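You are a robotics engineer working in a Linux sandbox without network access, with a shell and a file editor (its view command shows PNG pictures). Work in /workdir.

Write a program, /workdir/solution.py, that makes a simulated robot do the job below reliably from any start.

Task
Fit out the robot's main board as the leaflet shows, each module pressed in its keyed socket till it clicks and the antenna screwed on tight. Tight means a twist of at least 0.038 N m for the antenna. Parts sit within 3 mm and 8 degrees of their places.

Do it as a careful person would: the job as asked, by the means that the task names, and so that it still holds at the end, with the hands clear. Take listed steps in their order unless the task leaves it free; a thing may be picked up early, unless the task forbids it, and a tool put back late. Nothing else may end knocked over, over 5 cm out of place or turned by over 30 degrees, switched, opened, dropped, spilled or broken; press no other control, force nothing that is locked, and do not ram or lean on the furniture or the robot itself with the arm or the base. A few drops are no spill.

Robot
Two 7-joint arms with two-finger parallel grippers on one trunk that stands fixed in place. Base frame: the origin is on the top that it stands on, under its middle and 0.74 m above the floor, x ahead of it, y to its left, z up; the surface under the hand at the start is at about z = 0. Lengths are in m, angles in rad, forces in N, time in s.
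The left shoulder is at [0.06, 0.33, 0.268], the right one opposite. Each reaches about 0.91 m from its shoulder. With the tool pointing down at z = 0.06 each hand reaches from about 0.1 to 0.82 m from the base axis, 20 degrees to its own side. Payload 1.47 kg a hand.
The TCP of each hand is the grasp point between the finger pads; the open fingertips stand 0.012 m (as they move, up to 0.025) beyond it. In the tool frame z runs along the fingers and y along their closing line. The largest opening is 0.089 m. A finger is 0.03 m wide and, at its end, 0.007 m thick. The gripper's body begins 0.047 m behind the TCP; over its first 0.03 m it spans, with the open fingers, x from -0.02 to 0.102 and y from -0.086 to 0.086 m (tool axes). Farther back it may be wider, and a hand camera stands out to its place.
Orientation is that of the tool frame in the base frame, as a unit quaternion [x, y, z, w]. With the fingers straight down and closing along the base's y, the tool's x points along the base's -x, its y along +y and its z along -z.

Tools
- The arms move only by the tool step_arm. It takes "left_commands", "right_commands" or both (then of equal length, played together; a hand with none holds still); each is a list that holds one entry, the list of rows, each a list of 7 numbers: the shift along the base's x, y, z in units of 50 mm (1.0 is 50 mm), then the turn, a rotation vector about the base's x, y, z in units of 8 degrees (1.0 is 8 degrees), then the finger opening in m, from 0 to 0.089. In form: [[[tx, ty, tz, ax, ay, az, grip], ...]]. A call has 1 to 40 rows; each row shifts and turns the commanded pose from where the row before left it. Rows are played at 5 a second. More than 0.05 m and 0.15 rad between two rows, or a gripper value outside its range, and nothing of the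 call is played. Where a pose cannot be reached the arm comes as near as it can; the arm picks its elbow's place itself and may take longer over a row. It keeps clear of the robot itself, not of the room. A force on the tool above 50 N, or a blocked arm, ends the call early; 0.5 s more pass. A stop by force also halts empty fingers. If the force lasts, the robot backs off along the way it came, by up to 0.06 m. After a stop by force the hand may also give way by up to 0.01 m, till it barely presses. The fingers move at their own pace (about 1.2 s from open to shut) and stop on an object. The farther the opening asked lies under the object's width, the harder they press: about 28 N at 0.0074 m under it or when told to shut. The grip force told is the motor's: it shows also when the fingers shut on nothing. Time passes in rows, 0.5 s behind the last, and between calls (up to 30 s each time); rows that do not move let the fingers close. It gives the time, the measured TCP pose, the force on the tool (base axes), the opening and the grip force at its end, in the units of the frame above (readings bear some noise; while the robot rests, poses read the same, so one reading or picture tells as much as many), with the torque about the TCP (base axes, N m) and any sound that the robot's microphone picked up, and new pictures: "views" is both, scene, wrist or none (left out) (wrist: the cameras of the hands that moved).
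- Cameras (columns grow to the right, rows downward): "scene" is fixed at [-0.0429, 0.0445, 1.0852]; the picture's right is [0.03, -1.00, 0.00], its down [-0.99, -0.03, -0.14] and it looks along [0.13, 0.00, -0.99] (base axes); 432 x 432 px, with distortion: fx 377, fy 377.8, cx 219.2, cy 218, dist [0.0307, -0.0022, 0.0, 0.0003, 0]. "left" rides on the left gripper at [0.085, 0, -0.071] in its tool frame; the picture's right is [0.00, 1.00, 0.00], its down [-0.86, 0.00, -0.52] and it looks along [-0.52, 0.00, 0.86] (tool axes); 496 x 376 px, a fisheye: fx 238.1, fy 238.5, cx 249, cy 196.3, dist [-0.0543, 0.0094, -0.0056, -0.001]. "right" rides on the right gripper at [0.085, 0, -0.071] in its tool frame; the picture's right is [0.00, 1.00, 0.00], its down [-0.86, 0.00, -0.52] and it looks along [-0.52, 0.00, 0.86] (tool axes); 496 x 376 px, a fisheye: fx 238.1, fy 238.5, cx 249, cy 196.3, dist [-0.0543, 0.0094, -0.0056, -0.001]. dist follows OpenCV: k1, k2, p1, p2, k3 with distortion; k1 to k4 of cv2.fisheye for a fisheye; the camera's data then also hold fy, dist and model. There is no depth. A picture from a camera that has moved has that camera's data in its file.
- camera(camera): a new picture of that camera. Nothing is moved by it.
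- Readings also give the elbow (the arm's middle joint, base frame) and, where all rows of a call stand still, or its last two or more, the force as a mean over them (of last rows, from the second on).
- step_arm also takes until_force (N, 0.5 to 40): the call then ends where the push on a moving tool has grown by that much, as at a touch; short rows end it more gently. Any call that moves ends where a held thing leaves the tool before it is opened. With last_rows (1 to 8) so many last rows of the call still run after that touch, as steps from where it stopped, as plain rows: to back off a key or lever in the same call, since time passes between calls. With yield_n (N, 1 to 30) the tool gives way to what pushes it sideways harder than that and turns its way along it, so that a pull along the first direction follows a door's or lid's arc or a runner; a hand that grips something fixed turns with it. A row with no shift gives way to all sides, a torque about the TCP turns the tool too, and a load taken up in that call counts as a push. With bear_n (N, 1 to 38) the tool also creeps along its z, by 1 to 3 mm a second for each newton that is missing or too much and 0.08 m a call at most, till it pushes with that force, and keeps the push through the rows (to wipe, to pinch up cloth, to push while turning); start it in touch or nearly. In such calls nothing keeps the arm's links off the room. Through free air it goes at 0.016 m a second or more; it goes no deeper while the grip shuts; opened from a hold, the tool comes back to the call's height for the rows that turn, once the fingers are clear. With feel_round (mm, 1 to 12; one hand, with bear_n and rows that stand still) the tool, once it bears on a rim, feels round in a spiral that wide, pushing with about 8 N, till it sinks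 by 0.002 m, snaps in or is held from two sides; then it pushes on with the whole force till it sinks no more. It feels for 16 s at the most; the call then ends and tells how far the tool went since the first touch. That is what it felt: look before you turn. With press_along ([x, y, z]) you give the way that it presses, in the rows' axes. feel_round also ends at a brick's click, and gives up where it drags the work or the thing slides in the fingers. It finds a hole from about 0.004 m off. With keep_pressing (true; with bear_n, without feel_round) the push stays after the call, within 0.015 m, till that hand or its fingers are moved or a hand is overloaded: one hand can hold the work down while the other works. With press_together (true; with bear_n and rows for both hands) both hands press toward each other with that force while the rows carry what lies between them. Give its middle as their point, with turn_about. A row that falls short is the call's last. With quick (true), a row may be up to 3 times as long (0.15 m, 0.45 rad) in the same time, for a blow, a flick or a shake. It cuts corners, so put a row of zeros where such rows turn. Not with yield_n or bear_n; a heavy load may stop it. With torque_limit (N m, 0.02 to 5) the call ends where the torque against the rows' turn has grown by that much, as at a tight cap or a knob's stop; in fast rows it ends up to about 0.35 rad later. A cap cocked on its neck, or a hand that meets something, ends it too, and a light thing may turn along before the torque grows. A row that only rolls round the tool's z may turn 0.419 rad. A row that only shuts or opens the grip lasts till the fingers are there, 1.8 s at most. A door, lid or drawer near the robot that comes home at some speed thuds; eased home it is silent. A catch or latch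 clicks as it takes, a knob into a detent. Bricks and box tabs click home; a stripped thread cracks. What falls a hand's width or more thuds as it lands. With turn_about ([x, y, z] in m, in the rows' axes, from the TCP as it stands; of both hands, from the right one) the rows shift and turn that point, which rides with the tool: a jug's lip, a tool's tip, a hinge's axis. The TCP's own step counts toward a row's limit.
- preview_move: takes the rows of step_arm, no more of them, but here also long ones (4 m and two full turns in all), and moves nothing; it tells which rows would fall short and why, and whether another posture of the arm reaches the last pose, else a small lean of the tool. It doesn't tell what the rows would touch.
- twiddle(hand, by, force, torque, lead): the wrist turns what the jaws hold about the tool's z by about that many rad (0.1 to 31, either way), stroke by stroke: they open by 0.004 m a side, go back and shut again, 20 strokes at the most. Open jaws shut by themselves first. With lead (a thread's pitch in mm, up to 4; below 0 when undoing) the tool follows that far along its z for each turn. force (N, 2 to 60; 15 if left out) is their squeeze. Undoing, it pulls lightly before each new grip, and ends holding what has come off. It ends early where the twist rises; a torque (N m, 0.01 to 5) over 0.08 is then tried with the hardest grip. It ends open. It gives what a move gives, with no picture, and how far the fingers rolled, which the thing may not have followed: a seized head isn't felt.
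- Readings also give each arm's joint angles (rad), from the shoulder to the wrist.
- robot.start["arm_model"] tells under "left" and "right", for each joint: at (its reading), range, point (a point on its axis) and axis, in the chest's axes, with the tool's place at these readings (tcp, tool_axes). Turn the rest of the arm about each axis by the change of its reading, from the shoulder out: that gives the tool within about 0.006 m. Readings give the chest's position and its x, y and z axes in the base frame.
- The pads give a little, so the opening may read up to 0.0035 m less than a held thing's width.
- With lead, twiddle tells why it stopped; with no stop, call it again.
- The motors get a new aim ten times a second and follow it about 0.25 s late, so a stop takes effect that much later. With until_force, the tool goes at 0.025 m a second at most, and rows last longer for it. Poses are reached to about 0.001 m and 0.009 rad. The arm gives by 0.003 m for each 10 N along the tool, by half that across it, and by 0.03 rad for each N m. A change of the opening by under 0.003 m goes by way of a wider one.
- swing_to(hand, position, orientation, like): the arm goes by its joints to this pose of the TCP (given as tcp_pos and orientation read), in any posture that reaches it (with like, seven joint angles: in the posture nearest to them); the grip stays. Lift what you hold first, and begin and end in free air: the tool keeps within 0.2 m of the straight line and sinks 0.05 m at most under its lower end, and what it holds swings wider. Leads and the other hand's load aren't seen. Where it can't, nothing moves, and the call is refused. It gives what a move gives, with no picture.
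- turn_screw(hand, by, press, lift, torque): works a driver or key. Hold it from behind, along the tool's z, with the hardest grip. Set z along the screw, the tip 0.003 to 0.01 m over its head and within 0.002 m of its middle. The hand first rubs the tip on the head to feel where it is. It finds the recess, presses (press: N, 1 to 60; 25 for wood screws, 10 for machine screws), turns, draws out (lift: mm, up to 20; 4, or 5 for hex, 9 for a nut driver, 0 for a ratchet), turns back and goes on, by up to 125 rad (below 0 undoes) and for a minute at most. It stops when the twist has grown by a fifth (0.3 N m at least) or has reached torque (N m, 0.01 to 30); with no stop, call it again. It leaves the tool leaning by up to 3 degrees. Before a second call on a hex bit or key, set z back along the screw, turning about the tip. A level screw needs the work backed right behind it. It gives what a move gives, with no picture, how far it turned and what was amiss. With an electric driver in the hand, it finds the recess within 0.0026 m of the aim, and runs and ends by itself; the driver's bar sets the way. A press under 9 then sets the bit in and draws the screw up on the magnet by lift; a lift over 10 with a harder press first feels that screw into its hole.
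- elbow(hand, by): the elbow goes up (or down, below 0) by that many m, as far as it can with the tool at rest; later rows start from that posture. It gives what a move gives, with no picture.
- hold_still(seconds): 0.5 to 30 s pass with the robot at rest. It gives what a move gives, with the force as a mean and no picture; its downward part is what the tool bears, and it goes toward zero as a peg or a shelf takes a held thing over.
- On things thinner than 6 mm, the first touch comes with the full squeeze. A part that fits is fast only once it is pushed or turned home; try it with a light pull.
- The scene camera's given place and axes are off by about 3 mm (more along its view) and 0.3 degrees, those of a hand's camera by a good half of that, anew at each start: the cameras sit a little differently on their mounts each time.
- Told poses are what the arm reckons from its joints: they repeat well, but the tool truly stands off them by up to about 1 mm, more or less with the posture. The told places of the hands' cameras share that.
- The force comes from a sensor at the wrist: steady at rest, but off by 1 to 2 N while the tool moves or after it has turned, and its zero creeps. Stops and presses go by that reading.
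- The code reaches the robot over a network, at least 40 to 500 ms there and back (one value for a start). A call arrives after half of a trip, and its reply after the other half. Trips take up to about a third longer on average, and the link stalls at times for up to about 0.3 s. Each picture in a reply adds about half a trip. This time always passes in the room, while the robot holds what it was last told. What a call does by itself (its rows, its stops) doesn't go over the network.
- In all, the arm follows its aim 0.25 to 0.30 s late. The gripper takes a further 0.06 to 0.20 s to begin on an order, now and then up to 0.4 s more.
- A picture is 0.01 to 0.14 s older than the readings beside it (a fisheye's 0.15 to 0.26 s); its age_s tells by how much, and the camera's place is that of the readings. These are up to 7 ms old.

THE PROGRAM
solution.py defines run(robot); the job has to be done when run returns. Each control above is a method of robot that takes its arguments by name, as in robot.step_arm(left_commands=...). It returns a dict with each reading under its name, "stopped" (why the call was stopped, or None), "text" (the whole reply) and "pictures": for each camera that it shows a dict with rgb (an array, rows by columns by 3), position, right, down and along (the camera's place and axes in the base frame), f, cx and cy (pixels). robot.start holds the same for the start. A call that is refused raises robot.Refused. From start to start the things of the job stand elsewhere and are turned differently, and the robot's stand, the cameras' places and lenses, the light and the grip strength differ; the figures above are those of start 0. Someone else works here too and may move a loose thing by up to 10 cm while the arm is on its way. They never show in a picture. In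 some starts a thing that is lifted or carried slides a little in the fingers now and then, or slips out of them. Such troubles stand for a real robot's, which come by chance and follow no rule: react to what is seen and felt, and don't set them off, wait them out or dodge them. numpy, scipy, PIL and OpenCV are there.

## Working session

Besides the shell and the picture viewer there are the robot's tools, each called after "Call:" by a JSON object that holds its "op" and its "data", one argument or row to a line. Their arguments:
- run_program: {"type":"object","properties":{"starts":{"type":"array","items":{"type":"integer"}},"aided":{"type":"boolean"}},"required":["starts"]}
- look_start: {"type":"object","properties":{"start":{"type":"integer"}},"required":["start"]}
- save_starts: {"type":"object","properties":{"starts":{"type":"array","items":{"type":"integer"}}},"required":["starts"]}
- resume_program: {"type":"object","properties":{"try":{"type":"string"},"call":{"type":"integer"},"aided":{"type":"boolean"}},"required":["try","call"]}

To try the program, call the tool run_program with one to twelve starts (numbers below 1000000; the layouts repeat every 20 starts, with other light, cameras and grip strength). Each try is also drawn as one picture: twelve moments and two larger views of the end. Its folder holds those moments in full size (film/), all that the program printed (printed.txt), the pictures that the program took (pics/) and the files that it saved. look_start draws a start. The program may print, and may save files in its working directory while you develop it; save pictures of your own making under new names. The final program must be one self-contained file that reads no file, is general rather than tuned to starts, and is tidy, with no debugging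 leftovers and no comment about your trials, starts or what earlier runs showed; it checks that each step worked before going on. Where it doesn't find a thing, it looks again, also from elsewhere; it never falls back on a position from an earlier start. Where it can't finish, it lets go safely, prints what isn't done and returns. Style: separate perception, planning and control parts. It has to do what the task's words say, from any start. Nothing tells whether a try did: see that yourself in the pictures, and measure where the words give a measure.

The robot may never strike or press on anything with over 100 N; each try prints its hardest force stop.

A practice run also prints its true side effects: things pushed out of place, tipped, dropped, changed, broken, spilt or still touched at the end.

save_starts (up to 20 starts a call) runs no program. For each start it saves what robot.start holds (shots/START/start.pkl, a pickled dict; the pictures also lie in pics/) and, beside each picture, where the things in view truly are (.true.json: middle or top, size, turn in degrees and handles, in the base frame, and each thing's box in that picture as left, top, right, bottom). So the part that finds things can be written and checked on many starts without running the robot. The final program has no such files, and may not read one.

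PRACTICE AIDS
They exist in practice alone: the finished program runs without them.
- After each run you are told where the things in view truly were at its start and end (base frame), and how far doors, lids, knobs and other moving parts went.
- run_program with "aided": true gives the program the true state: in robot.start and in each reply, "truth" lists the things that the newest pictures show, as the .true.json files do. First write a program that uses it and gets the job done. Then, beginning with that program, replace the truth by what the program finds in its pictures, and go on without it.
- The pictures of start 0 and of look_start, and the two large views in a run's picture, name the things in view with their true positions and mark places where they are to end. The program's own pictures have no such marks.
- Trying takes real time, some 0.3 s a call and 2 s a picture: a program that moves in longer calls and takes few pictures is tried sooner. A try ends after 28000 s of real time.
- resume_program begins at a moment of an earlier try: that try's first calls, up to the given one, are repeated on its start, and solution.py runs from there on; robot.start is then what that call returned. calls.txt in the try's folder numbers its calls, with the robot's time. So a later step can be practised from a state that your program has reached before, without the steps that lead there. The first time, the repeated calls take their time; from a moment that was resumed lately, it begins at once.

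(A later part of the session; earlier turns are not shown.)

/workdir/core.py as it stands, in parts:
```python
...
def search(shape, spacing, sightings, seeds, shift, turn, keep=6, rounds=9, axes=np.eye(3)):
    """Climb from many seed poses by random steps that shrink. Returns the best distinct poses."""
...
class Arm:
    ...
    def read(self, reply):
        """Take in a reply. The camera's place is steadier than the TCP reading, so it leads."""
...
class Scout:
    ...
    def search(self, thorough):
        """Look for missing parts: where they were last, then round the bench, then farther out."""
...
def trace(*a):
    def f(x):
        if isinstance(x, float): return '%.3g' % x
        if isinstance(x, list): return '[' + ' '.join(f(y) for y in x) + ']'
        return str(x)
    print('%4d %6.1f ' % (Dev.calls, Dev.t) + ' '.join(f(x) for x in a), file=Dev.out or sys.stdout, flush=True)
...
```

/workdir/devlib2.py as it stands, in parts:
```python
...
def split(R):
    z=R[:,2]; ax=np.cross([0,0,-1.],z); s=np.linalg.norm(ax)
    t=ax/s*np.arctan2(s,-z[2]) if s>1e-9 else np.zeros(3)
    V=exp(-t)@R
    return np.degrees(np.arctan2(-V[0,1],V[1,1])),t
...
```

```bash
cd /workdir; cat src/50_motion_planning.py src/25_world.py
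```

```text
# ======================================================================================
# Planning: postures, routes and camera places
# ======================================================================================

ROW_SHIFT, ROW_TURN = 0.045, 0.14
JOINT_MARGIN = np.array([0.15, 0.1, 0.15, 0.06, 0.2, 0.1, 0.2])
STRAIGHT_WRIST, STRAIGHT_ELBOW = 0.2, 0.75
TRAVEL_GAP = 0.02


class Kinematics:
    """One arm's joints, as robot.start describes them."""

    def __init__(self, model, chest):
        self.zero = np.array(model['at'])
        self.range = np.array(model['range'])
        self.points = chest(np.array(model['point']))
        self.axes = unit(np.array(model['axis']) @ chest.R.T)
        u, _, vt = np.linalg.svd(np.array(model['tool_axes']).T)
        self.tool = chest @ Pose(u @ vt, model['tcp'])
        self.foot = self.points[0] * (1, 1, 0)
        upper_arm = self.forward(np.array([0, 0.5, 0, 2, 0, 1, 0]))[1][2] - self.points[0]
        self.heading = math.atan2(upper_arm[1], upper_arm[0])
        self.outward = math.copysign(65 * DEG, self.foot[1])
        self.parking_place = self.foot + rotation(Z * self.outward) @ X * 0.42 + 0.33 * Z
        self.parked_blocks = self.blocks(self.posture(Pose(tool_rotation(self.outward + math.pi), self.parking_place)))

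    def forward(self, joints):
        """The tool's pose, and a point on each joint's axis with that axis."""
        R, shift, points, axes = np.eye(3), np.zeros(3), np.empty((7, 3)), np.empty((7, 3))
        for i, (point, axis, angle) in enumerate(zip(self.points, self.axes, joints - self.zero)):
            points[i], axes[i] = R @ point + shift, R @ axis
            R = R @ rotation(axis * angle)
            shift = points[i] - R @ point
        return Pose(R, shift) @ self.tool, points, axes

    def azimuth(self, point):
        return math.atan2(point[1] - self.foot[1], point[0] - self.foot[0])

    def radius(self, points):
        return np.linalg.norm((points - self.foot)[..., :2], axis=-1)

    def solve(self, joints, goal, free=slice(None), rounds=6):
        """The joints nearest to the given ones that reach the goal, or None."""
        joints = joints.copy()
        for _ in range(rounds):
            tool, points, axes = self.forward(joints)
            error = np.r_[goal.p - tool.p, rotation_vector(goal.R @ tool.R.T)]
            if np.abs(error).max() < 5e-4:
                return joints
            jacobian = np.vstack([np.cross(axes, tool.p - points).T, axes.T])[:, free]
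            step = jacobian.T @ np.linalg.solve(jacobian @ jacobian.T + 1e-5 * np.eye(6), error)
            joints[free] += step / max(1.0, np.abs(step).max() / 0.4)
        return None

    def ease(self, joints):
        """How far the joints keep from their limits and from straightness: under 0 is too near."""
        room = np.minimum(joints - self.range[:, 0], self.range[:, 1] - joints) / JOINT_MARGIN
        return min(room.min(), joints[5] / STRAIGHT_WRIST, 1 + (joints[3] - STRAIGHT_ELBOW) / 0.3) - 1

    def posture(self, tool):
        """The elbow-up joints for a tool pose, or None where the arm cannot take it with ease."""
        wrist = tool(-0.247 * Z)
        if not 0.17 < self.radius(wrist) < 0.78:
            return None
        joints = np.array([(self.azimuth(wrist) - self.heading) * self.axes[0, 2], 0.2, 0, 2.1, 0, 0.85, 0])
        guess, _, axes = self.forward(joints)
        joints[6] = wrap(yaw_and_lean(tool.R)[0] - yaw_and_lean(guess.R)[0]) * np.sign(axes[6, 2])
        joints = self.solve(joints, tool, free=[0, 1, 3, 4, 5, 6], rounds=14)
        if joints is None:
            return None
        joints[6] = wrap(joints[6])
        return joints if self.ease(joints) > 0 else None

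    def strain(self, tool, obstacles):
        """A cost for holding the tool there; infinite where the arm cannot, or its forearm is not clear."""
        joints = self.posture(tool)
        if joints is None or self.forearm(joints).clearance(obstacles) < 0.015:
            return math.inf
        return 0.4 * max(0.0, 2 - self.ease(joints))

    def follow(self, joints, poses):
        """The joints at each pose of a path, moved as little as can be, as the robot does."""
        trail, least = [], min(-0.6, self.ease(joints) - 0.1)
        for pose in poses:
            moved = self.solve(joints, pose)
            if moved is None or np.abs(moved - joints).max() > 0.7 or self.ease(moved) < least:
                return None
            joints = moved
            trail.append(joints)
        return trail

    def forearm(self, joints):
        points = self.forward(joints)[1]
        wrist, elbow = points[5], points[3]
        return Body([(wrist, 0.075), (np.linspace(wrist, elbow, 6), 0.06)])

    def blocks(self, joints):
        """The whole arm, as an obstacle to the other one."""
        tool, points, _ = self.forward(joints)
        shoulder, elbow, wrist = points[0], points[3], points[5]
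        return [Block.rod(shoulder - 0.07 * Z, shoulder + 0.07 * Z, 0.115), Block.rod(shoulder, elbow, 0.11),
                Block.rod(elbow, wrist, 0.1), Block.rod(tool(-0.32 * Z), tool(0.03 * Z), 0.115)]

    def parking_pose(self, tool):
        """Out to the arm's own side, with the wrist rolled about as it is now."""
        roll = wrap(yaw_and_lean(tool.R)[0] - self.azimuth(tool.p) - math.pi)
        return Pose(tool_rotation(np.clip(roll, -2, 2) + self.outward + math.pi), self.parking_place)

    def line(self, start, goal, joints=None, shift=ROW_SHIFT):
        """Poses along a straight move. The tool turns the way that keeps the last joint in range."""
        (yaw, lean), (goal_yaw, goal_lean) = yaw_and_lean(start.R), yaw_and_lean(goal.R)
        turn = wrap(goal_yaw - yaw)
        final = None if joints is None else self.posture(goal)
        if final is not None:
            sense = np.sign(self.forward(joints)[2][6, 2])
            wanted = (final[6] - joints[6]) * sense + self.azimuth(goal.p) - self.azimuth(start.p)
            turn += 2 * math.pi * round((wanted - turn) / (2 * math.pi))
        count = math.ceil(max(1, norm(goal.p - start.p) / shift, (abs(turn) + norm(goal_lean - lean)) / ROW_TURN))
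        return [Pose(tool_rotation(yaw + t * turn, lean + t * (goal_lean - lean)), start.p + t * (goal.p - start.p))
                for t in np.arange(1, count + 1) / count]


@dataclass
class Route:
    """Straight legs of tool poses, with the tool and the joints at their end."""
    legs: list
    tool: Pose
    joints: np.ndarray


def lifted(pose, height):
    return pose.shifted(Z * max(0.0, height - pose.p[2]))


def upright(pose):
    return Pose(tool_rotation(yaw_and_lean(pose.R)[0]), pose.p)


class Router:
    """Finds clear routes for a body from one tool pose to another. Near both ends it may pass closer to things."""

    def __init__(self, kinematics, joints, start, goal, body, obstacles):
        self.kinematics, self.body, self.obstacles = kinematics, body, obstacles
        self.start, self.goal, self.origin = start, goal, Route([], start, joints)
        self.ends = [(pose.p, body.clearance(obstacles, pose) - 1.5 * MM) for pose in (start, goal)]
        self.forearm_gap = min(0.005, kinematics.forearm(joints).clearance(obstacles) - 0.005)

    def clear(self, pose):
        gaps = [gap + 0.12 * max(0.0, norm(pose.p - end) - 0.025) for end, gap in self.ends]
        return self.body.clears(self.obstacles, pose, min(TRAVEL_GAP, *gaps))

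    def extended(self, route, stops):
        """The route carried on straight from stop to stop, or None where that is not clear."""
        for stop in stops:
            if norm(stop.p - route.tool.p) < 0.2 * MM and route.tool.angle_to(stop) < 0.1 * DEG:
                continue
            leg = self.kinematics.line(route.tool, stop, route.joints)
            between = (a.shifted((b.p - a.p) * t) for a, b in zip([route.tool] + leg, leg) for t in (0.25, 0.5, 0.75))
            trail = all(map(self.clear, itertools.chain(leg, between))) and self.kinematics.follow(route.joints, leg)
            if not trail or any(self.kinematics.forearm(joints).clearance(self.obstacles) < self.forearm_gap
                                for joints in trail):
                return None
            route = Route(route.legs + [leg], stop, trail[-1])
        return route

    def doorsteps(self, end):
        """Poses near an end of the route from which to go up: the end itself, and some with more room."""
        def room(pose):
            return min(self.body.clearance(self.obstacles, pose.shifted(z * Z), 0.07) for z in (0, 0.1))

        ways = [-end.R[:, 2], *OUTLOOKS[(OUTLOOKS[:, 2] > 0.1) & (OUTLOOKS[:, 2] < 0.9)][::2]]
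        steps = [end.shifted(0.08 * way) for way in ways
                 if all(self.clear(end.shifted(length * way)) for length in (0.08, 0.04, 0.02, 0.01))]
        return list(dict.fromkeys([end] + steps[:1] + sorted(steps, key=room)[-1:]))

    def arches(self, out, into):
        """Lists of stops that lead up, across and down again, the lowest first."""
        floor = max(out.p[2], into.p[2])
        for height in sorted({max(floor, height) for height in (0, 0.11, 0.15, 0.22, 0.33)}):
            yield [out, lifted(out, height), lifted(into, height), into]
        halfway = (self.kinematics.azimuth(out.p) + self.kinematics.azimuth(into.p)) / 2
        for height in (0.15, 0.25):
            first, last = lifted(out, height), lifted(into, height)
            inner = self.kinematics.foot + rotation(Z * halfway) @ X * 0.4 + Z * max(height, floor)
            yield [out, first, last, into]
            yield [out, first, upright(first), upright(last), last, into]
            yield [out, first, Pose(upright(first).R, inner), Pose(upright(last).R, inner), last, into]

    def wanderings(self, exits, entries):
        """Grow a tree of short legs toward random poses, and try to reach the goal from each new branch."""
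        random, kinematics = np.random.default_rng(0), self.kinematics
        tree = list(filter(None, (self.extended(self.origin, [pose]) for pose in exits)))
        low, high = sorted(kinematics.azimuth(pose.p) for pose in (self.start, self.goal))
        for _ in range(120):
            azimuth, radius, height, roll = random.uniform((low - 0.6, 0.25, 0.1, -2.5), (high + 0.6, 0.6, 0.4, 2.5))
            aim = Pose(tool_rotation(azimuth + math.pi + roll),
                       kinematics.foot + rotation(Z * azimuth) @ X * radius + Z * height)
            route = min(tree, key=lambda route: norm(route.tool.p - aim.p) + 0.1 * route.tool.angle_to(aim))
            route = self.extended(route, kinematics.line(route.tool, aim, route.joints)[:random.integers(2, 7)][-1:])
            if route:
                tree.append(route)
                into = entries[random.integers(len(entries))]
                yield self.extended(route, [lifted(into, random.uniform(0.05, 0.25)), into, self.goal])

    def attempts(self):
        yield self.extended(self.origin, [self.goal])
        yield from (self.extended(self.origin, stops) for stops in self.arches(self.start, self.goal))
        exits, entries = self.doorsteps(self.start), self.doorsteps(self.goal)
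        for out, into in list(itertools.product(exits, entries))[1:]:
            yield from (self.extended(self.origin, stops + [self.goal]) for stops in self.arches(out, into))
        yield from self.wanderings(exits, entries)

    def routes(self, then):
        """Yield the legs of routes from which the arm can go on through the poses `then`, the simplest first."""
        for route in filter(None, self.attempts()):
            if self.kinematics.follow(route.joints, then) is not None:
                yield route.legs


@functools.lru_cache(maxsize=None)
def camera_places():
    """Ways to face a target: the tool's yaw and rotation, the direction to the camera, a cost."""
    rays = unit([(right, down, 1) for right in (-0.7, -0.35, 0, 0.35, 0.7) for down in (-0.6, -0.4, -0.2)])
    places = []
    for yaw, pitch in itertools.product(np.arange(0, 360, 30) * DEG, np.array([0, -20, 20, -35]) * DEG):
        R = tool_rotation(yaw, rotation(Z * yaw) @ Y * pitch)
        places += [(yaw, R, -R @ CAMERA_MOUNT.R @ ray, abs(pitch) + abs(ray[0])) for ray in rays]
    return [np.array(column) for column in zip(*[place for place in places if place[2][2] > math.cos(55 * DEG)])]


def plan_views(kinematics, tool, body, target, distance, cameras, obstacles, screens):
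    """Yield (cost, tool pose) for seeing a target from another side than the cameras so far did."""
    yaws, rotations, sides, costs = (np.concatenate([column] * 3) for column in camera_places())
    farther = np.repeat([1, 1.3, 1.7], len(yaws) // 3)
    places = target + sides * (distance * farther)[:, None] - rotations @ CAMERA_MOUNT.p
    offsets = places - kinematics.foot
    rolls = wrap(yaws - np.arctan2(offsets[:, 1], offsets[:, 0]) + math.pi)
    turns = np.abs(rolls - wrap(yaw_and_lean(tool.R)[0] - kinematics.azimuth(tool.p) + math.pi))
    if len(cameras):
        novelty = np.arccos(np.minimum((sides @ unit(np.array(cameras) - target).T).max(axis=1), 1))
        costs = costs + 5 * np.maximum(0, 1 - novelty / (55 * DEG))
    else:
        costs = costs + 4 * np.maximum(0, 0.85 - sides[:, 2])
    wrists = kinematics.radius(places - 0.247 * rotations[:, :, 2])
    costs = costs + 3 * (farther - 1) + 0.5 * turns + np.linalg.norm(places - tool.p, axis=1)
    costs = costs + 12 * np.maximum(0, np.abs(wrists - 0.45) - 0.17)
    possible = (obstacles.distances(places).min(axis=0) > 0.03) & (np.abs(rolls) < 2.85) & (np.abs(wrists - 0.47) < 0.27)
    for i in np.flatnonzero(possible)[np.argsort(costs[possible])]:
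        pose = Pose(rotations[i], places[i])
        sight = target + np.arange(0.018, distance * farther[i], 0.004)[:, None] * sides[i]
        if (body.clears(obstacles, pose, TRAVEL_GAP) and screens.distances(sight).min() > 0.004
                and kinematics.strain(pose, obstacles) < 0.7):
            yield costs[i], pose
@dataclass(eq=False)
class Part:
    """One thing to fit, and what is known of it. `views` are those taken since it last moved."""
    kind: Kind
    pose: Pose
    views: list = field(default_factory=list)
    doubt: float = 2 * MM
    lead: float = 0.0
    seat: int | None = None
    suspect: bool = False
    false_alarms: int = 0
    failures: int = 0

    @property
    def middle(self):
        return self.pose(self.kind.shape.middle)

    @property
    def blocks(self):
        blocks = [block.placed(self.pose) for block in self.kind.blocks]
        return [Block(b.pose, b.half + self.doubt, b.rounding + self.doubt) for b in blocks]


@dataclass(eq=False)
class World:
    """All that has been found so far."""
    arms: list
    table: Shape | None = None
    bench: Pose | None = None
    leaflet: Pose | None = None
    parts: list = field(default_factory=list)
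    hazards: list = field(default_factory=list)

    def seat_pose(self, kind, seat):
        return self.bench @ Pose(p=np.array(kind.seats[seat]) * MM)

    def free_seats(self, kind):
        taken = {part.seat for part in self.parts if part.kind is kind}
        return [seat for seat in range(len(kind.seats)) if seat not in taken]

    def missing(self):
        """The kinds of which not all have been found."""
        return [kind for kind in STEPS if sum(part.kind is kind for part in self.parts) < len(kind.seats)]

    def loose(self, kind=None):
        return [part for part in self.parts if part.seat is None and kind in (None, part.kind)]

    def seated(self):
        return [part for part in self.parts if part.seat is not None]

    def robot_blocks(self):
        return POLE_BLOCKS + [block.placed(Pose(p=arm.foot)) for arm in self.arms for block in ARM_FOOT_BLOCKS]

    def shoulders(self):
        return Obstacles(ARM_COLUMN.placed(Pose(p=arm.foot)) for arm in self.arms)

    def robot_shape(self):
        return shape_of(self.robot_blocks())

    def things(self, without=()):
        """Everything known that a camera may see, as (shape, pose) pairs."""
        fixed = [(self.table, Pose()), (self.robot_shape, Pose()), (BENCH, self.bench), (LEAFLET, self.leaflet)]
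        parts = [(part.kind.shape, part.pose) for part in self.parts if part not in without]
        return [(shape, pose) for shape, pose in fixed + parts if shape and pose and shape not in without]

    def supports(self):
        """What a loose part may rest on."""
        return [TABLE_BLOCK] + [block.placed(self.bench) for block in BENCH_BLOCKS if self.bench]

    def height_at(self, spot):
        """The height of the mat or the bench at a spot."""
        supports = Obstacles(self.supports())
        above = np.c_[np.tile(spot[:2], (len(supports.p), 1)), supports.p[:, 0, 2]]
        return (supports.p + supports.half)[np.diag(supports.distances(above)) < 0, 0, 2].max()

    def part_blocks(self, without=()):
        return [block for part in self.parts if part not in without for block in part.blocks]

    def furniture(self):
        """The robot's fixed parts and the leaflet. Till that is found, the hands keep above its height."""
        return self.robot_blocks() + [LEAFLET_BLOCK.placed(self.leaflet) if self.leaflet
                                      else TABLE_BLOCK.placed(Pose(p=Z * LEAFLET_HEIGHT))]

    def blocks(self, without=()):
        """Everything known that stands in a hand's way."""
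        return self.supports() + self.furniture() + self.hazards + self.part_blocks(without)

    def obstacles(self, arm, without=()):
        """What an arm has to keep clear of, once the other one has gone aside."""
        return Obstacles(self.blocks(without) + self.arms[arm is self.arms[0]].parked_blocks)
```

```bash
cd /workdir; cat src/70_arm.py src/75_rig.py src/78_scout.py
```

```text
# ======================================================================================
# Control: one arm
# ======================================================================================

class Setback(Exception):
    """A step did not work as planned; whoever asked for it may try another way."""


class GiveUp(Exception):
    """The job cannot be finished."""


@dataclass
class Hold:
    """A part in the fingers. A `doubtful` one is to be put down and looked at anew."""
    part: Part
    grasp: Grasp
    doubtful: bool = False


def rows_along(start, poses, opening):
    return [[*((b.p - a.p) / 0.05), *(rotation_vector(b.R @ a.R.T) / (8 * DEG)), opening]
            for a, b in zip([start] + poses, poses)]


class Arm:
    """One arm: its state as last read, and its plain moves."""

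    def __init__(self, robot, name):
        start = robot.start
        self.robot, self.name = robot, name
        self.kinematics = Kinematics(start['arm_model'][name],
                                     Pose(np.array(start['chest axes']).T, start['chest position']))
        self.opening = WIDEST_OPENING
        self.biases, self.mount_errors = [], []
        self.held = self.view = None
        self.clicks = 0
        self.read(start)

    def read(self, reply):
        """Take in a reply. The camera's place is steadier than the TCP reading, so it leads."""
        self.reply = reply
        self.clicks += 'snap' in reply['text']
        self.joints = np.array(reply[f'{self.name}_joint angles'])
        self.width = reply[f'{self.name}_gripper_width']
        self.tool = Pose.from_reading(reply[f'{self.name}_tcp_pos'], reply[f'{self.name}_orientation'])
        picture = reply.get('pictures', {}).get(self.name)
        if picture:
            if len(self.mount_errors) < 7 and self.width > WIDEST_OPENING - 2 * MM or not self.mount_errors:
                self.mount_errors.append(mount_error(View(picture, self.width)))
            self.view = View(picture, self.width, np.median(self.mount_errors, axis=0))
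            self.biases.append(self.view.tool.p - self.tool.p)
            self.tool = self.view.tool
        else:
            self.tool = self.tool.shifted(np.mean(self.biases, axis=0))
        if self.held:
            self.held.part.pose = self.tool @ self.held.grasp.tool.inverse
        return reply

    @property
    def body(self):
        """The hand with what it holds, in the tool frame."""
        if self.held:
            return hand_body(self.width) + self.held.part.kind.body.placed(self.held.grasp.tool.inverse)
        return hand_body(self.opening)

    @property
    def empty(self):
        """Whether the fingers have shut farther than the held part would let them."""
        return self.width < max(self.held.grasp.grip.width - 6 * MM, 2.5 * MM)

    @property
    def parked(self):
        return norm(self.tool.p - self.kinematics.parking_place) < 0.01

    @property
    def twist(self):
        """How far the joints have drifted from the plain, elbow-up posture."""
        posture = self.kinematics.posture(self.tool)
        return math.pi if posture is None else np.abs(self.joints - posture).max()

    def commands(self, rows):
        return {f'{self.name}_commands': [[[float(value) for value in row] for row in rows]]}

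    def rest(self, count):
        return [[0] * 6 + [self.opening]] * count

    def step(self, rows, look=False, **options):
        reply = self.read(self.robot.step_arm(**self.commands(rows), views='wrist' if look else 'none', **options))
        self.check_hold()
        return reply

    def check_hold(self):
        if self.held and self.empty:
            raise Setback(f'the {self.held.part.kind.name} has slipped out of the fingers')

    def set_opening(self, opening):
        self.opening = opening
        self.step(self.rest(2))

    def look(self):
        self.step(self.rest(1), look=True)
        return self.view

    def preview(self, poses, opening):
        return self.robot.preview_move(**self.commands(rows_along(self.tool, poses, opening)))['text']

    def has_posture(self, tool, opening):
        """Ask the robot whether it reaches a pose at all, clear of its own body."""
        return 'no clear posture' not in self.preview([tool], opening)

    def can_follow(self, poses):
        """Ask the robot whether it reaches every pose of a path, clear of its own body."""
        stride = max(2, math.ceil(len(poses) / 39))
        try:
            return 'fall short' not in self.preview(poses[::-stride][::-1], self.opening)
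        except self.robot.Refused:
            return False

    def follow(self, legs, look=False):
        """Move along straight legs, resting at each corner; with `look`, end with a picture."""
        rows, here = self.rest(not self.held and abs(self.opening - self.width) > 4 * MM), self.tool
        for leg in legs:
            rows += rows_along(here, leg, self.opening) + self.rest(1)
            here = leg[-1]
        rows += self.rest(look or not rows)
        for first in range(0, len(rows), 40):
            reply = self.step(rows[first:first + 40], look and first + 40 >= len(rows))
            if reply['stopped'] or 'out of reach' in reply['text']:
                raise Setback(f"the {self.name} arm was stopped on its way ({reply['stopped'] or 'out of reach'})")

    def slide(self, shift, look=False):
        """A short straight move at an easy pace."""
        self.follow([self.kinematics.line(self.tool, self.tool.shifted(shift), shift=0.012)], look)

    def creep(self, stages, force, look=False):
        """Go through (pose, step length) stages, but stop at a touch. Returns whether there was one."""
        poses = []
        for goal, shift in stages:
            poses += self.kinematics.line((poses or [self.tool])[-1], goal, shift=shift)
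        rows = rows_along(self.tool, poses, self.opening) + self.rest(2 * look)
        return any(self.step(rows[first:first + 40], look and first + 40 >= len(rows), until_force=force)['stopped']
                   for first in range(0, len(rows), 40))

    def feel(self, force, spiral):
        """Bear down and feel round for a hole; once in it, press with that force."""
        if not self.step(self.rest(3), bear_n=force, press_along=[0, 0, -1], feel_round=spiral)['stopped']:
            self.relax()

    def push(self, force):
        """Push straight down up to that force."""
        if not self.creep([(self.tool.shifted(-Z * (4 + 0.6 * force) * MM), MM)], force):
            self.relax()

    def relax(self):
        """Under a load the commanded pose lies beyond the true one; a stop by force brings it back."""
        self.creep([(self.tool.shifted(Z * 4 * MM), 0.5 * MM)], 2)

    def swing(self, goal, obstacles):
        """Go by the joints to the plain posture for a pose, if that way is clear. Returns whether it went."""
        posture, body = self.kinematics.posture(goal), self.body
        if posture is None or not all(
                body.clears(obstacles, self.kinematics.forward(joints)[0], TRAVEL_GAP - 3 * MM)
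                and self.kinematics.forearm(joints).clears(obstacles, Pose(), 0.0)
                for joints in np.linspace(self.joints, posture, 25)):
            return False
        try:
            self.read(self.robot.swing_to(hand=self.name, position=(goal.p - np.mean(self.biases, axis=0)).tolist(),
                                          orientation=goal.quaternion.tolist(), like=posture.tolist()))
        except self.robot.Refused:
            return False
        self.check_hold()
        return True
# ======================================================================================
# Control: moving about
# ======================================================================================

class Rig:
    """Both arms in the room. One works at a time, while the other waits aside."""

    def __init__(self, robot):
        self.arms = [Arm(robot, 'left'), Arm(robot, 'right')]
        self.world = World([arm.kinematics for arm in self.arms])

    def other(self, arm):
        return self.arms[arm is self.arms[0]]

    def arm_with(self, kinematics):
        return self.arms[self.world.arms.index(kinematics)]

    @property
    def at_hand(self):
        """The arm that is out at work, if there is one."""
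        return next((arm for arm in self.arms if not arm.parked), None)

    def obstacles(self, arm):
        """What an arm has to keep clear of, with the other one as it stands."""
        other = self.other(arm)
        held = [arm.held.part] if arm.held else []
        return Obstacles(self.world.blocks(held) + other.kinematics.blocks(other.joints))

    def route(self, arm, goal, then=()):
        """A clear route to the goal from which the arm can also go on through the poses `then`, or None."""
        router = Router(arm.kinematics, arm.joints, arm.tool, goal, arm.body, self.obstacles(arm))
        for legs in itertools.islice(router.routes(then), 5):
            poses = [pose for leg in legs for pose in leg] + list(then)
            if not poses or arm.can_follow(poses):
                return legs
        return None

    def untwist(self, arm):
        """The elbow drifts aside over many moves: bring it back up, where there is room for that."""
        for lift in (0.0, 0.07, 0.1):
            legs = self.route(arm, arm.tool.shifted(lift * Z))
            if legs:
                arm.follow(legs)
            if any(arm.swing(goal, self.obstacles(arm)) for goal in (arm.tool, upright(arm.tool))):
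                return
        parking = arm.kinematics.parking_pose(arm.tool)
        if not arm.swing(parking, self.obstacles(arm)):
            arm.read(arm.robot.elbow(hand=arm.name, by=0.3))

    def go(self, arm, goal, look=False, then=()):
        if arm.twist > 0.7 and norm(goal.p - arm.tool.p) > 0.03:
            self.untwist(arm)
        legs = self.route(arm, goal, then)
        if legs is None and arm.twist > 0.2:
            self.untwist(arm)
            legs = self.route(arm, goal, then)
        if legs is not None:
            arm.follow(legs, look)
        trace('go', arm.name, goal.p, 'legs', legs and [len(leg) for leg in legs], 'twist %.2f' % arm.twist) #DEV
        return legs is not None

    def park(self, arm):
        """Send an arm aside. Returns whether it is there."""
        if not arm.parked:
            goal = arm.kinematics.parking_pose(arm.tool)
            if not self.go(arm, goal):
                arm.swing(goal, self.obstacles(arm))
        if arm.parked and arm.twist > 0.4:
            arm.swing(arm.tool, self.obstacles(arm))
        return arm.parked

    def travel(self, arm, goal, look=False, then=()):
        """Go to a tool pose by a clear route. Returns False if there is none."""
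        self.park(self.other(arm))
        return self.go(arm, goal, look, then)

    def admits(self, kinematics, access):
        """Close to a shoulder the robot keeps a distance of its own: ask it whether the hand may go there."""
        arm = self.arm_with(kinematics)
        if not crowding(self.world, access):
            return True
        self.park(self.other(arm))
        return all(arm.has_posture(tool, access.opening) for tool in (access.tool, access.outside))

    def approach(self, arm, access):
        """Go to just outside of an access, and take a picture there. Returns False if there is no route."""
        if not arm.held:
            if not hand_body(access.opening).clears(self.obstacles(arm), arm.tool, 4 * MM):
                self.travel(arm, arm.tool.shifted(0.06 * Z))
            arm.opening = access.opening
        return self.travel(arm, access.outside, look=True, then=arm.kinematics.line(access.outside, access.tool))

    def rise(self):
        """Lift both hands above the leaflet, wherever it stands."""
        for arm in self.arms:
            goal = arm.tool.shifted(Z * max(0.0, LEAFLET_HEIGHT + 0.05 - arm.tool.p[2]))
            arm.follow([arm.kinematics.line(arm.tool, goal)], look=True)

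    def look_at(self, target, distance, earlier=(), part=None, arms=None):
        """Take a picture of a point, from another side than the earlier views. None if no arm can."""
        blocks = self.world.blocks([part]) if self.world.leaflet else self.world.robot_blocks()
        screens = Obstacles(itertools.compress(blocks, Obstacles(blocks).distances(target)[:, 0] > 0))
        options = []
        for arm in arms or self.arms:
            poses = plan_views(arm.kinematics, arm.tool, arm.body, target, distance,
                               [view.camera.p for view in earlier], self.world.obstacles(arm.kinematics), screens)
            options += [(cost + 1.5 * arm.parked, pose, arm) for cost, pose in itertools.islice(poses, 4)]
        for _, pose, arm in sorted(options, key=lambda option: option[0]):
            if self.travel(arm, pose, look=True):
                return arm.view
        return None
# ======================================================================================
# Control: looking for things
# ======================================================================================

CLOSE, MIDDLING, WIDE, HIGH = 0.12, 0.18, 0.26, 0.42
GOOD_FIT, SURE_LEAD, MOST_CLUTTER = 2.2, 350, 0.2


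class Scout:
    """Takes the pictures that the world is built from, and keeps it up to date."""

    def __init__(self, rig):
        self.rig, self.world = rig, rig.world
        self.trails = []

    def views_of_places(self, places, distance, earlier=()):
        views = [self.rig.look_at(np.asarray(place, float), distance, earlier) for place in places]
        return [view for view in views if view]

    def views_around(self, spot, distance, count):
        views = []
        for _ in range(count):
            views += self.views_of_places([spot], distance, views)
        return views

    def find_furniture(self):
        """Find the bench and the leaflet from high up."""
        world, (left, right) = self.world, self.rig.arms
        self.rig.rise()
        views = [left.view, right.view]
        for x in (0.35, 0.5, 0.2):
            views += filter(None, [self.rig.look_at(np.array([x, y, 0]), HIGH, arms=[arm])
                                   for y, arm in ((-0.2, right), (0.0, right), (0.2, left))])
            world.bench = world.bench or find_bench(world, views)
            world.leaflet = world.leaflet or find_leaflet(world, views)
            if world.bench and world.leaflet:
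                world.parts.append(Part(ANTENNA, world.bench @ Pose(p=ANTENNA_PIN)))
                return
        raise GiveUp('the main board and the leaflet were not found')

    def sweep(self, lengths, widths, distance):
        """Pictures along the bench, in its frame, beginning on the side of the arm that is out."""
        places = [self.world.bench(np.array([x, y, 0])) for i, x in enumerate(lengths) for y in widths[::(-1) ** i]]
        hand = (self.rig.at_hand or self.rig.arms[0]).tool.p
        return self.views_of_places(places[::1 if norm(places[0] - hand) < norm(places[-1] - hand) else -1], distance)

    def survey(self):
        """Look over the bench and all round it."""
        views = self.sweep((-0.34, -0.12, 0.12, 0.34), (-0.15, 0.15), WIDE)
        self.world.table = find_table(self.world, views)
        self.take_in(views)
        self.world.bench = track_bench(self.world, views_of(self.world.bench.p, views, 4), self.world.bench.p, 0.12)

    def take_in(self, views):
        """Find missing parts in the views, and look closer at what else stands out in them."""
        leads = find_parts(self.world, views)
        if self.world.missing():
            leads = find_parts(self.world, views)
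        for spot in leads[:5]:
            if self.world.missing() and Obstacles(self.world.part_blocks()).distances(spot).min() > 0.006:
                find_parts(self.world, self.views_around(spot, 0.15, 3))

    def search(self, thorough):
        """Look for missing parts: where they were last, then round the bench, then farther out."""
        while self.trails and self.world.missing():
            self.take_in(self.views_around(self.trails.pop(), MIDDLING + 0.03, 3))
        self.trails = []
        sweeps = [((-0.42, -0.22, 0.0, 0.22, 0.42), (-0.22, 0.0, 0.2), WIDE - 0.03),
                  ((-0.6, -0.45, -0.3, -0.15, 0.0, 0.15, 0.3, 0.45, 0.6), (-0.32, -0.12, 0.1, 0.3), MIDDLING)]
        for sweep in sweeps[:1 + thorough]:
            if self.world.missing():
                views = self.sweep(*sweep)
                self.world.table = find_table(self.world, views)
                self.take_in(views)

    def lose(self, part, last_seen=None):
        self.world.parts.remove(part)
        self.trails.append((part.middle if last_seen is None else last_seen) * (1, 1, 0) + 0.015 * Z)

    def notice(self, view, but=None):
        """Mark the loose parts that a view shows to be gone from their places. Returns whether there are any."""
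        for part in self.world.loose():
            if part is not but and part.false_alarms < 2 and norm(part.middle - view.camera.p) < 0.3:
                part.suspect |= shows_gone(self.world, part, view)
        return any(part.suspect for part in self.world.loose() if part is not but)

    def examine(self, part):
        """Look at a part from several sides till its pose is beyond doubt. If it is gone, it is given up as lost."""
        world, views, misses, before = self.world, [], 0, part.middle
        for _ in range(6):
            view = self.rig.look_at(part.middle, CLOSE, views, part)
            if view is None:
                break
            views.append(view)
            if len(views) < 2:
                continue
            fit, part.lead = fit_part(world, part.kind, part.middle, views[-3:], [part], part.pose)
            gone = [shows_gone(world, Part(part.kind, fit.pose), view, [part]) for view in views[-3:]]
            trace('examine', part.kind.name, 'q %.1f lead %.0f' % (fit.quality, part.lead), gone, compare(part.kind, fit.pose)) #DEV
            snapshot('examine', world, part, views, fit) #DEV
            if fit.quality < GOOD_FIT or any(gone):
                misses, views = misses + 1, views[-1:]
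                if misses == 2:
                    self.lose(part)
                    return False
                continue
            part.pose, part.views, part.doubt = fit.pose, views[-3:], 0.5 * MM
            if part.lead > SURE_LEAD or part.kind is ANTENNA:
                break
        if not self.stands_out(part):
            self.lose(part)
            world.hazards += part.blocks
            return False
        part.false_alarms += part.suspect and norm(part.middle - before) < 3 * MM
        part.suspect = False
        for view in views[-2:]:
            self.notice(view, part)
        return True

    def stands_out(self, part):
        """Whether what was taken for a part is a thing of its own, and not a corner of something larger."""
        if clutter(self.world, part, part.views) > MOST_CLUTTER:
            find_parts(self.world, part.views)
        return clutter(self.world, part, part.views) <= MOST_CLUTTER

    def sharpen_neighbours(self, part):
        """The close views of a part also tell better where its neighbours are."""
        for other in self.world.loose():
            if other.doubt > MM and not other.suspect and norm(other.middle - part.middle) < 0.09:
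                views = views_of(other.middle, part.views, 3, self.world.things([other]))
                if len(views) > 1:
                    fit, _ = fit_part(self.world, other.kind, other.middle, views, [other], other.pose)
                    if fit.quality > GOOD_FIT + 0.5:
                        other.pose, other.doubt = fit.pose, 0.8 * MM
```

```bash
cd /workdir; python3 - <<'E'
import glob,re
for f in sorted(glob.glob('runs/0[23]*_start*/trace.txt')):
    L=open(f).read().split('\n')
    for i,l in enumerate(L):
        m=re.search(r'held firm (-?\d+) slid (-?\d+) swung (-?\d+) area (\d+)',l)
        if m:
            a,b,c,ar=map(int,m.groups())
            best=b if b>a+0.01*abs(a)+120 else a
            if c>best+0.08*abs(best)+600 and c/ar>1.5:
                print(f[5:18],l[:60],'|',L[i+1][:150])
E
```

```text
033_start1/tr  303  748.0 held firm 3676 slid 3673 swung 4799 area 2913 (m |  303  748.0 sight_held driver card q 2.1 at 0.503 -0.378 0.029 tilt 79 TRUE-EST(-3.3 -0.8 -4.4 tilt 90 yaw -131.9)
033_start1/tr  307  759.9 held firm 3899 slid 4012 swung 6432 area 2477 (m |  307  759.9 sight_held driver card q 1.9 at 0.500 -0.379 0.058 tilt 18 TRUE-EST(-0.8 -1.6 -2.0 tilt 11 yaw -0.3)
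033_start1/tr  310  769.9 held firm 4448 slid 4444 swung 5489 area 3320 (m |  310  769.9 sight_held driver card q 1.8 at 0.501 -0.380 0.024 tilt 84 TRUE-EST(-2.7 0.2 -0.6 tilt 83 yaw -0.1)
033_start1/tr  352  856.0 held firm 3545 slid 3542 swung 4444 area 2038 (m |  352  856.0 sight_held radio module q 2.4 at 0.202 -0.239 0.041 tilt 153 TRUE-EST(-0.4 1.9 -2.0 tilt 137 yaw -179.0)
033_start1/tr  354  862.6 held firm 5760 slid 5734 swung 7063 area 1749 (m |  354  862.6 sight_held radio module q 3.7 at 0.501 -0.378 0.032 tilt 75 TRUE-EST(-1.1 0.6 8.6 tilt 76 yaw -3.1)
033_start11/t   57  179.2 held firm 4178 slid 4204 swung 5264 area 1333 (m |   57  179.2 sight_held gyro module q 4.0 at 0.360 0.065 0.026 tilt 65 TRUE-EST(0.0 2.0 3.3 tilt 65 yaw 2.8)
033_start2/tr  168  405.5 held firm 4291 slid 4289 swung 5610 area 2468 (m |  168  405.5 sight_held relay q 3.3 at 0.143 -0.464 0.029 tilt 44 TRUE-EST(5.9 -3.4 9.1 tilt 0 yaw 0.0)
033_start2/tr  172  414.5 held firm 10385 slid 11207 swung 12746 area 1890 |  172  414.5 sight_held relay q 4.8 at 0.380 -0.478 0.049 tilt 20 TRUE-EST(-0.6 -2.7 -5.2 tilt 44 yaw -0.1)
```

```bash
cd /workdir; cat devwrap.py; cat build.py; cat t8.py; du -sh runs; df -h . | tail -1
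```

```text
# ---------------------------------------------------------------- development only
import os, sys, time, pickle, traceback, types
np.set_printoptions(precision=4, suppress=True, linewidth=250, legacy='1.25')
class Dev: calls = 0; t = 0.0; truth = {}; last = []; out = None; t0 = time.time(); pic = 0; cap = 2000
def trace(*a):
    def f(x):
        if isinstance(x, float): return '%.3g' % x
        if isinstance(x, list): return '[' + ' '.join(f(y) for y in x) + ']'
        return str(x)
    print('%4d %6.1f ' % (Dev.calls, Dev.t) + ' '.join(f(x) for x in a), file=Dev.out or sys.stdout, flush=True)
def offset(a, b, shape, axes=np.eye(3)):
    return '(mm %.1f %.1f %.1f deg %.1f %.1f %.1f)' % (*((b(shape.middle) - a(shape.middle)) @ axes / MM), *(rotation_vector(b.R @ a.R.T) @ axes / DEG))
def compare(kind, pose):
    m = pose(kind.shape.middle); s = 'at %.3f %.3f %.3f tilt %.0f' % (*m, angle_between(pose.R[:, 2], Z) / DEG)
    T = [t for t in Dev.last if t['name'] == kind.name and norm(m - t['centre']) < 0.03] or [t for t in Dev.truth.values() if t['name'] == kind.name]
    if not T: return s
    t = min(T, key=lambda t: norm(m - t['centre']))
    return s + ' TRUE-EST(%.1f %.1f %.1f tilt %s yaw %.1f)' % (*((t['centre'] - m) / MM), t['tilt'], wrap(t['yaw'] * DEG - pose.yaw) / DEG)
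def truth_of(arm): return 'F %s T %s' % (arm.reply.get(arm.name + '_mean force', arm.reply[arm.name + '_ft_force']), arm.reply[arm.name + '_torque'])
class Proxy:
    def __init__(s, robot): s.r = robot; s.start = robot.start; s.Refused = robot.Refused; s.note(robot.start)
    def note(s, d):
        Dev.t = d.get('time_s', Dev.t)
        if d.get('truth') and d.get('pictures'):
            Dev.last = d['truth']
            for t in d['truth']: Dev.truth[(t['name'], tuple(np.round(t['centre'], 2)))] = t
    def __getattr__(s, name):
        def call(**kw):
            Dev.calls += 1
            if Dev.t > Dev.cap or time.time() - Dev.t0 > 1.5 * Dev.cap or os.path.exists('/workdir/STOP'): raise TimeoutError('dev cap')
            try: d = getattr(s.r, name)(**kw)
            except s.Refused as e: trace('  REFUSED', name, str(e)[:200]); raise
            s.note(d); hand = kw.get('hand') or ('left' if 'left_commands' in kw else 'right')
            extra = [l for l in d['text'].split('\n') if not re.match(r'(time_s|left_|right_|chest|views|pictures|truth|(left|right) joints allow|\s*$)', l)]
            extra = [l.split('; the commanded')[0].replace('the force on the tool changed by as much as was asked', 'force')[:230] for l in extra if 'pics/' not in l and 'every row is in reach' not in l]
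            opts = {k: v for k, v in kw.items() if k in ('until_force', 'bear_n', 'feel_round', 'by', 'torque_limit')}
            if name != 'preview_move' or extra:
                rows = len(kw[hand + '_commands'][0]) if hand + '_commands' in kw else ''
                trace('   .', name, hand[0], rows, opts or '', np.round(np.array(d.get(hand + '_tcp_pos', [0])) * 1000, 1), 'w', d.get(hand + '_gripper_width'), 'PIC' * bool(d.get('pictures')), extra or '')
            return d
        return call
def shared():
    S = {('kind', k.name): k for k in STEPS}; S.update({('grip', k.name, i): g for k in STEPS for i, g in enumerate(k.grips)})
    S.update({('class', n): c for n, c in globals().items() if isinstance(c, type) and c.__module__ == Pose.__module__}); return S
def save(obj, fn):
    ids = {id(v): k for k, v in shared().items()}
    class P(pickle.Pickler):
        def persistent_id(s, o):
            if isinstance(o, Proxy): return ('robot',)
            if isinstance(o, Lens): return ('lens', o.size, o.focal, o.centre, o.distortion)
            return ids.get(id(o))
        def reducer_override(s, o):
            if isinstance(o, View): return o.__reduce_ex__(4)[:2] + ({k: v for k, v in o.__dict__.items() if k not in ('rgb', 'cells')},)
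            return NotImplemented
    with open(fn, 'wb') as f: P(f, 4).dump(obj)
def restore(fn, robot=None):
    S = shared()
    class U(pickle.Unpickler):
        def persistent_load(s, k): return robot if k == ('robot',) else lens_of(*k[1:]) if k[0] == 'lens' else S[k]
    return U(open(fn, 'rb')).load()
def checkpoint(job):
    if Dev.out:
        trace('ROUND', job.step and job.step.name, 'real %.0f cpu %.0f' % (time.time() - Dev.t0, time.process_time()))
        save((job, Dev.calls, Dev.truth), 'ck_%04d.pkl' % Dev.calls)
def snapshot(name, *things):
    if Dev.out: save(things, 'snap_%04d_%s.pkl' % (Dev.calls, name))
plain_run = run
def run(robot):
    global Job
    Dev.out = open('trace.txt', 'w'); proxy = Proxy(robot)
    if robot.start['time_s'] > 0.5:
        job, Dev.calls, Dev.truth = restore(open('/workdir/resume.txt').read().strip(), proxy)
        real = Job; Job = lambda robot: job; globals()['Job_'] = real
        _shared = shared
        globals()['shared'] = lambda: {**{k: v for k, v in _shared().items() if k != ('class', 'Job_')}, ('class', 'Job'): real}
    try: plain_run(proxy)
    except TimeoutError: print('DEV CAP')
    except Exception: traceback.print_exc(file=Dev.out); traceback.print_exc()
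    print('sim %.0f real %.0f cpu %.0f calls %d' % (Dev.t, time.time() - Dev.t0, time.process_time(), Dev.calls))
"""build.py -> core.py (dev import); build.py dev -> also solution.py with tracing; build.py final -> clean solution.py"""
import glob,sys
src='\n\n'.join(open(f).read().rstrip('\n')+'\n' for f in sorted(glob.glob('/workdir/src/*.py')))
dev="import os; os.environ['OPENBLAS_NUM_THREADS']='1'\n"+src+open('/workdir/devwrap.py').read()
clean=''.join(l for l in src.splitlines(True) if not l.rstrip().endswith('#DEV'))
open('/workdir/core.py','w').write(dev); open('/workdir/clean.py','w').write(clean)
compile(clean,'clean','exec')
if 'dev' in sys.argv: open('/workdir/solution.py','w').write(dev)
if 'final' in sys.argv: open('/workdir/solution.py','w').write(clean)
print(clean.count('\n'),'lines')
if 'exp' in sys.argv:
    open('/workdir/solution.py','w').write(dev+open(sys.argv[2]).read()); open('/workdir/resume.txt','w').write('/workdir/runs/'+sys.argv[3])
if 'resume' in sys.argv:
    open('/workdir/solution.py','w').write(dev); open('/workdir/resume.txt','w').write('/workdir/runs/'+sys.argv[2])
from ds import *
from core import *
import time,sys
np.set_printoptions(precision=3,suppress=True,linewidth=220)
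import os
def world_for(ri):
    fn=f'w{ri}.pkl'; D=load(RUNS[ri]); W=world_of(D)
    if not os.path.exists(fn):
        calibrated(D); vs=[l['view'] for l in D['log'] if l['tag'] in('rise','high','survey')]
        W.bench=find_bench(W,vs[:5]); W.leaflet=find_leaflet(W,vs[:5]); W.table=find_table(W,vs)
        W.parts.append(Part(ANTENNA,W.bench@Pose(p=ANTENNA_PIN))); find_parts(W,vs)
        if W.missing(): find_parts(W,vs)
        F=[f for f in pickle.load(open('f1.pkl','rb'))+pickle.load(open('f2.pkl','rb')) if f['run']==ri and f['ok']]
        for p in W.parts:
            for f in F:
                if f['name']==p.kind.name and norm(p.middle-f['truth']['centre'])<0.01: p.pose=settled(W,p.kind,Pose(f['R'],f['p']),[p])
        pickle.dump((W.bench,W.leaflet,W.table,[(p.kind.name,p.pose) for p in W.parts]),open(fn,'wb'))
    W.bench,W.leaflet,W.table,ps=pickle.load(open(fn,'rb')); K={k.name:k for k in STEPS}
    W.parts=[Part(K[n],p,doubt=0.0005) for n,p in ps]; W.bench=Pose.flat(*W.bench.p[:2],W.bench.yaw)
    return W
if __name__=='__main__':
  for ri in map(int,sys.argv[1:]):
    W=world_for(ri); print(RUNS[ri],W.bench.p)
    for k in STEPS:
        for p in W.loose(k):
            while p.seat is None:
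                t=time.time(); P=Planner(W,p); pick=next(P.plans(range(1,5)),None)
                if not pick: print('  NOPLAN',k.name,p.middle,'t %.1f'%(time.time()-t)); W.parts.remove(p); break
                drop=next(P.drops(pick.arm,pick.grasp,pick.moves)); a=pick.access
                if pick.moves>1 or time.time()-t>1 or tilt_of(a.tool)>.1: print('  %-9s %s tilt %3.0f: %s moves %d axis %d tilts %.0f/%.0f gap %.1f/%.1f play %.1f -> %s tilt %.0f t %.1f'%(k.name[:9],p.middle,angle_between(p.pose.R[:,2],Z)/DEG,'LR'[W.arms.index(pick.arm)],pick.moves,pick.grasp.grip.axis,tilt_of(a.tool)/DEG,tilt_of(drop.access.tool)/DEG,*[hand_body(x.opening).clearance(P.obstacles[pick.arm],x.tool)/MM for x in (a,drop.access)],(a.opening-pick.grasp.grip.width)/2/MM,drop.pose.p,angle_between(drop.pose.R[:,2],Z)/DEG,time.time()-t))
                p.pose,p.seat=drop.pose,drop.seat
4.0G	runs
/dev/vda        252G  5.5G   76G   7% /
```

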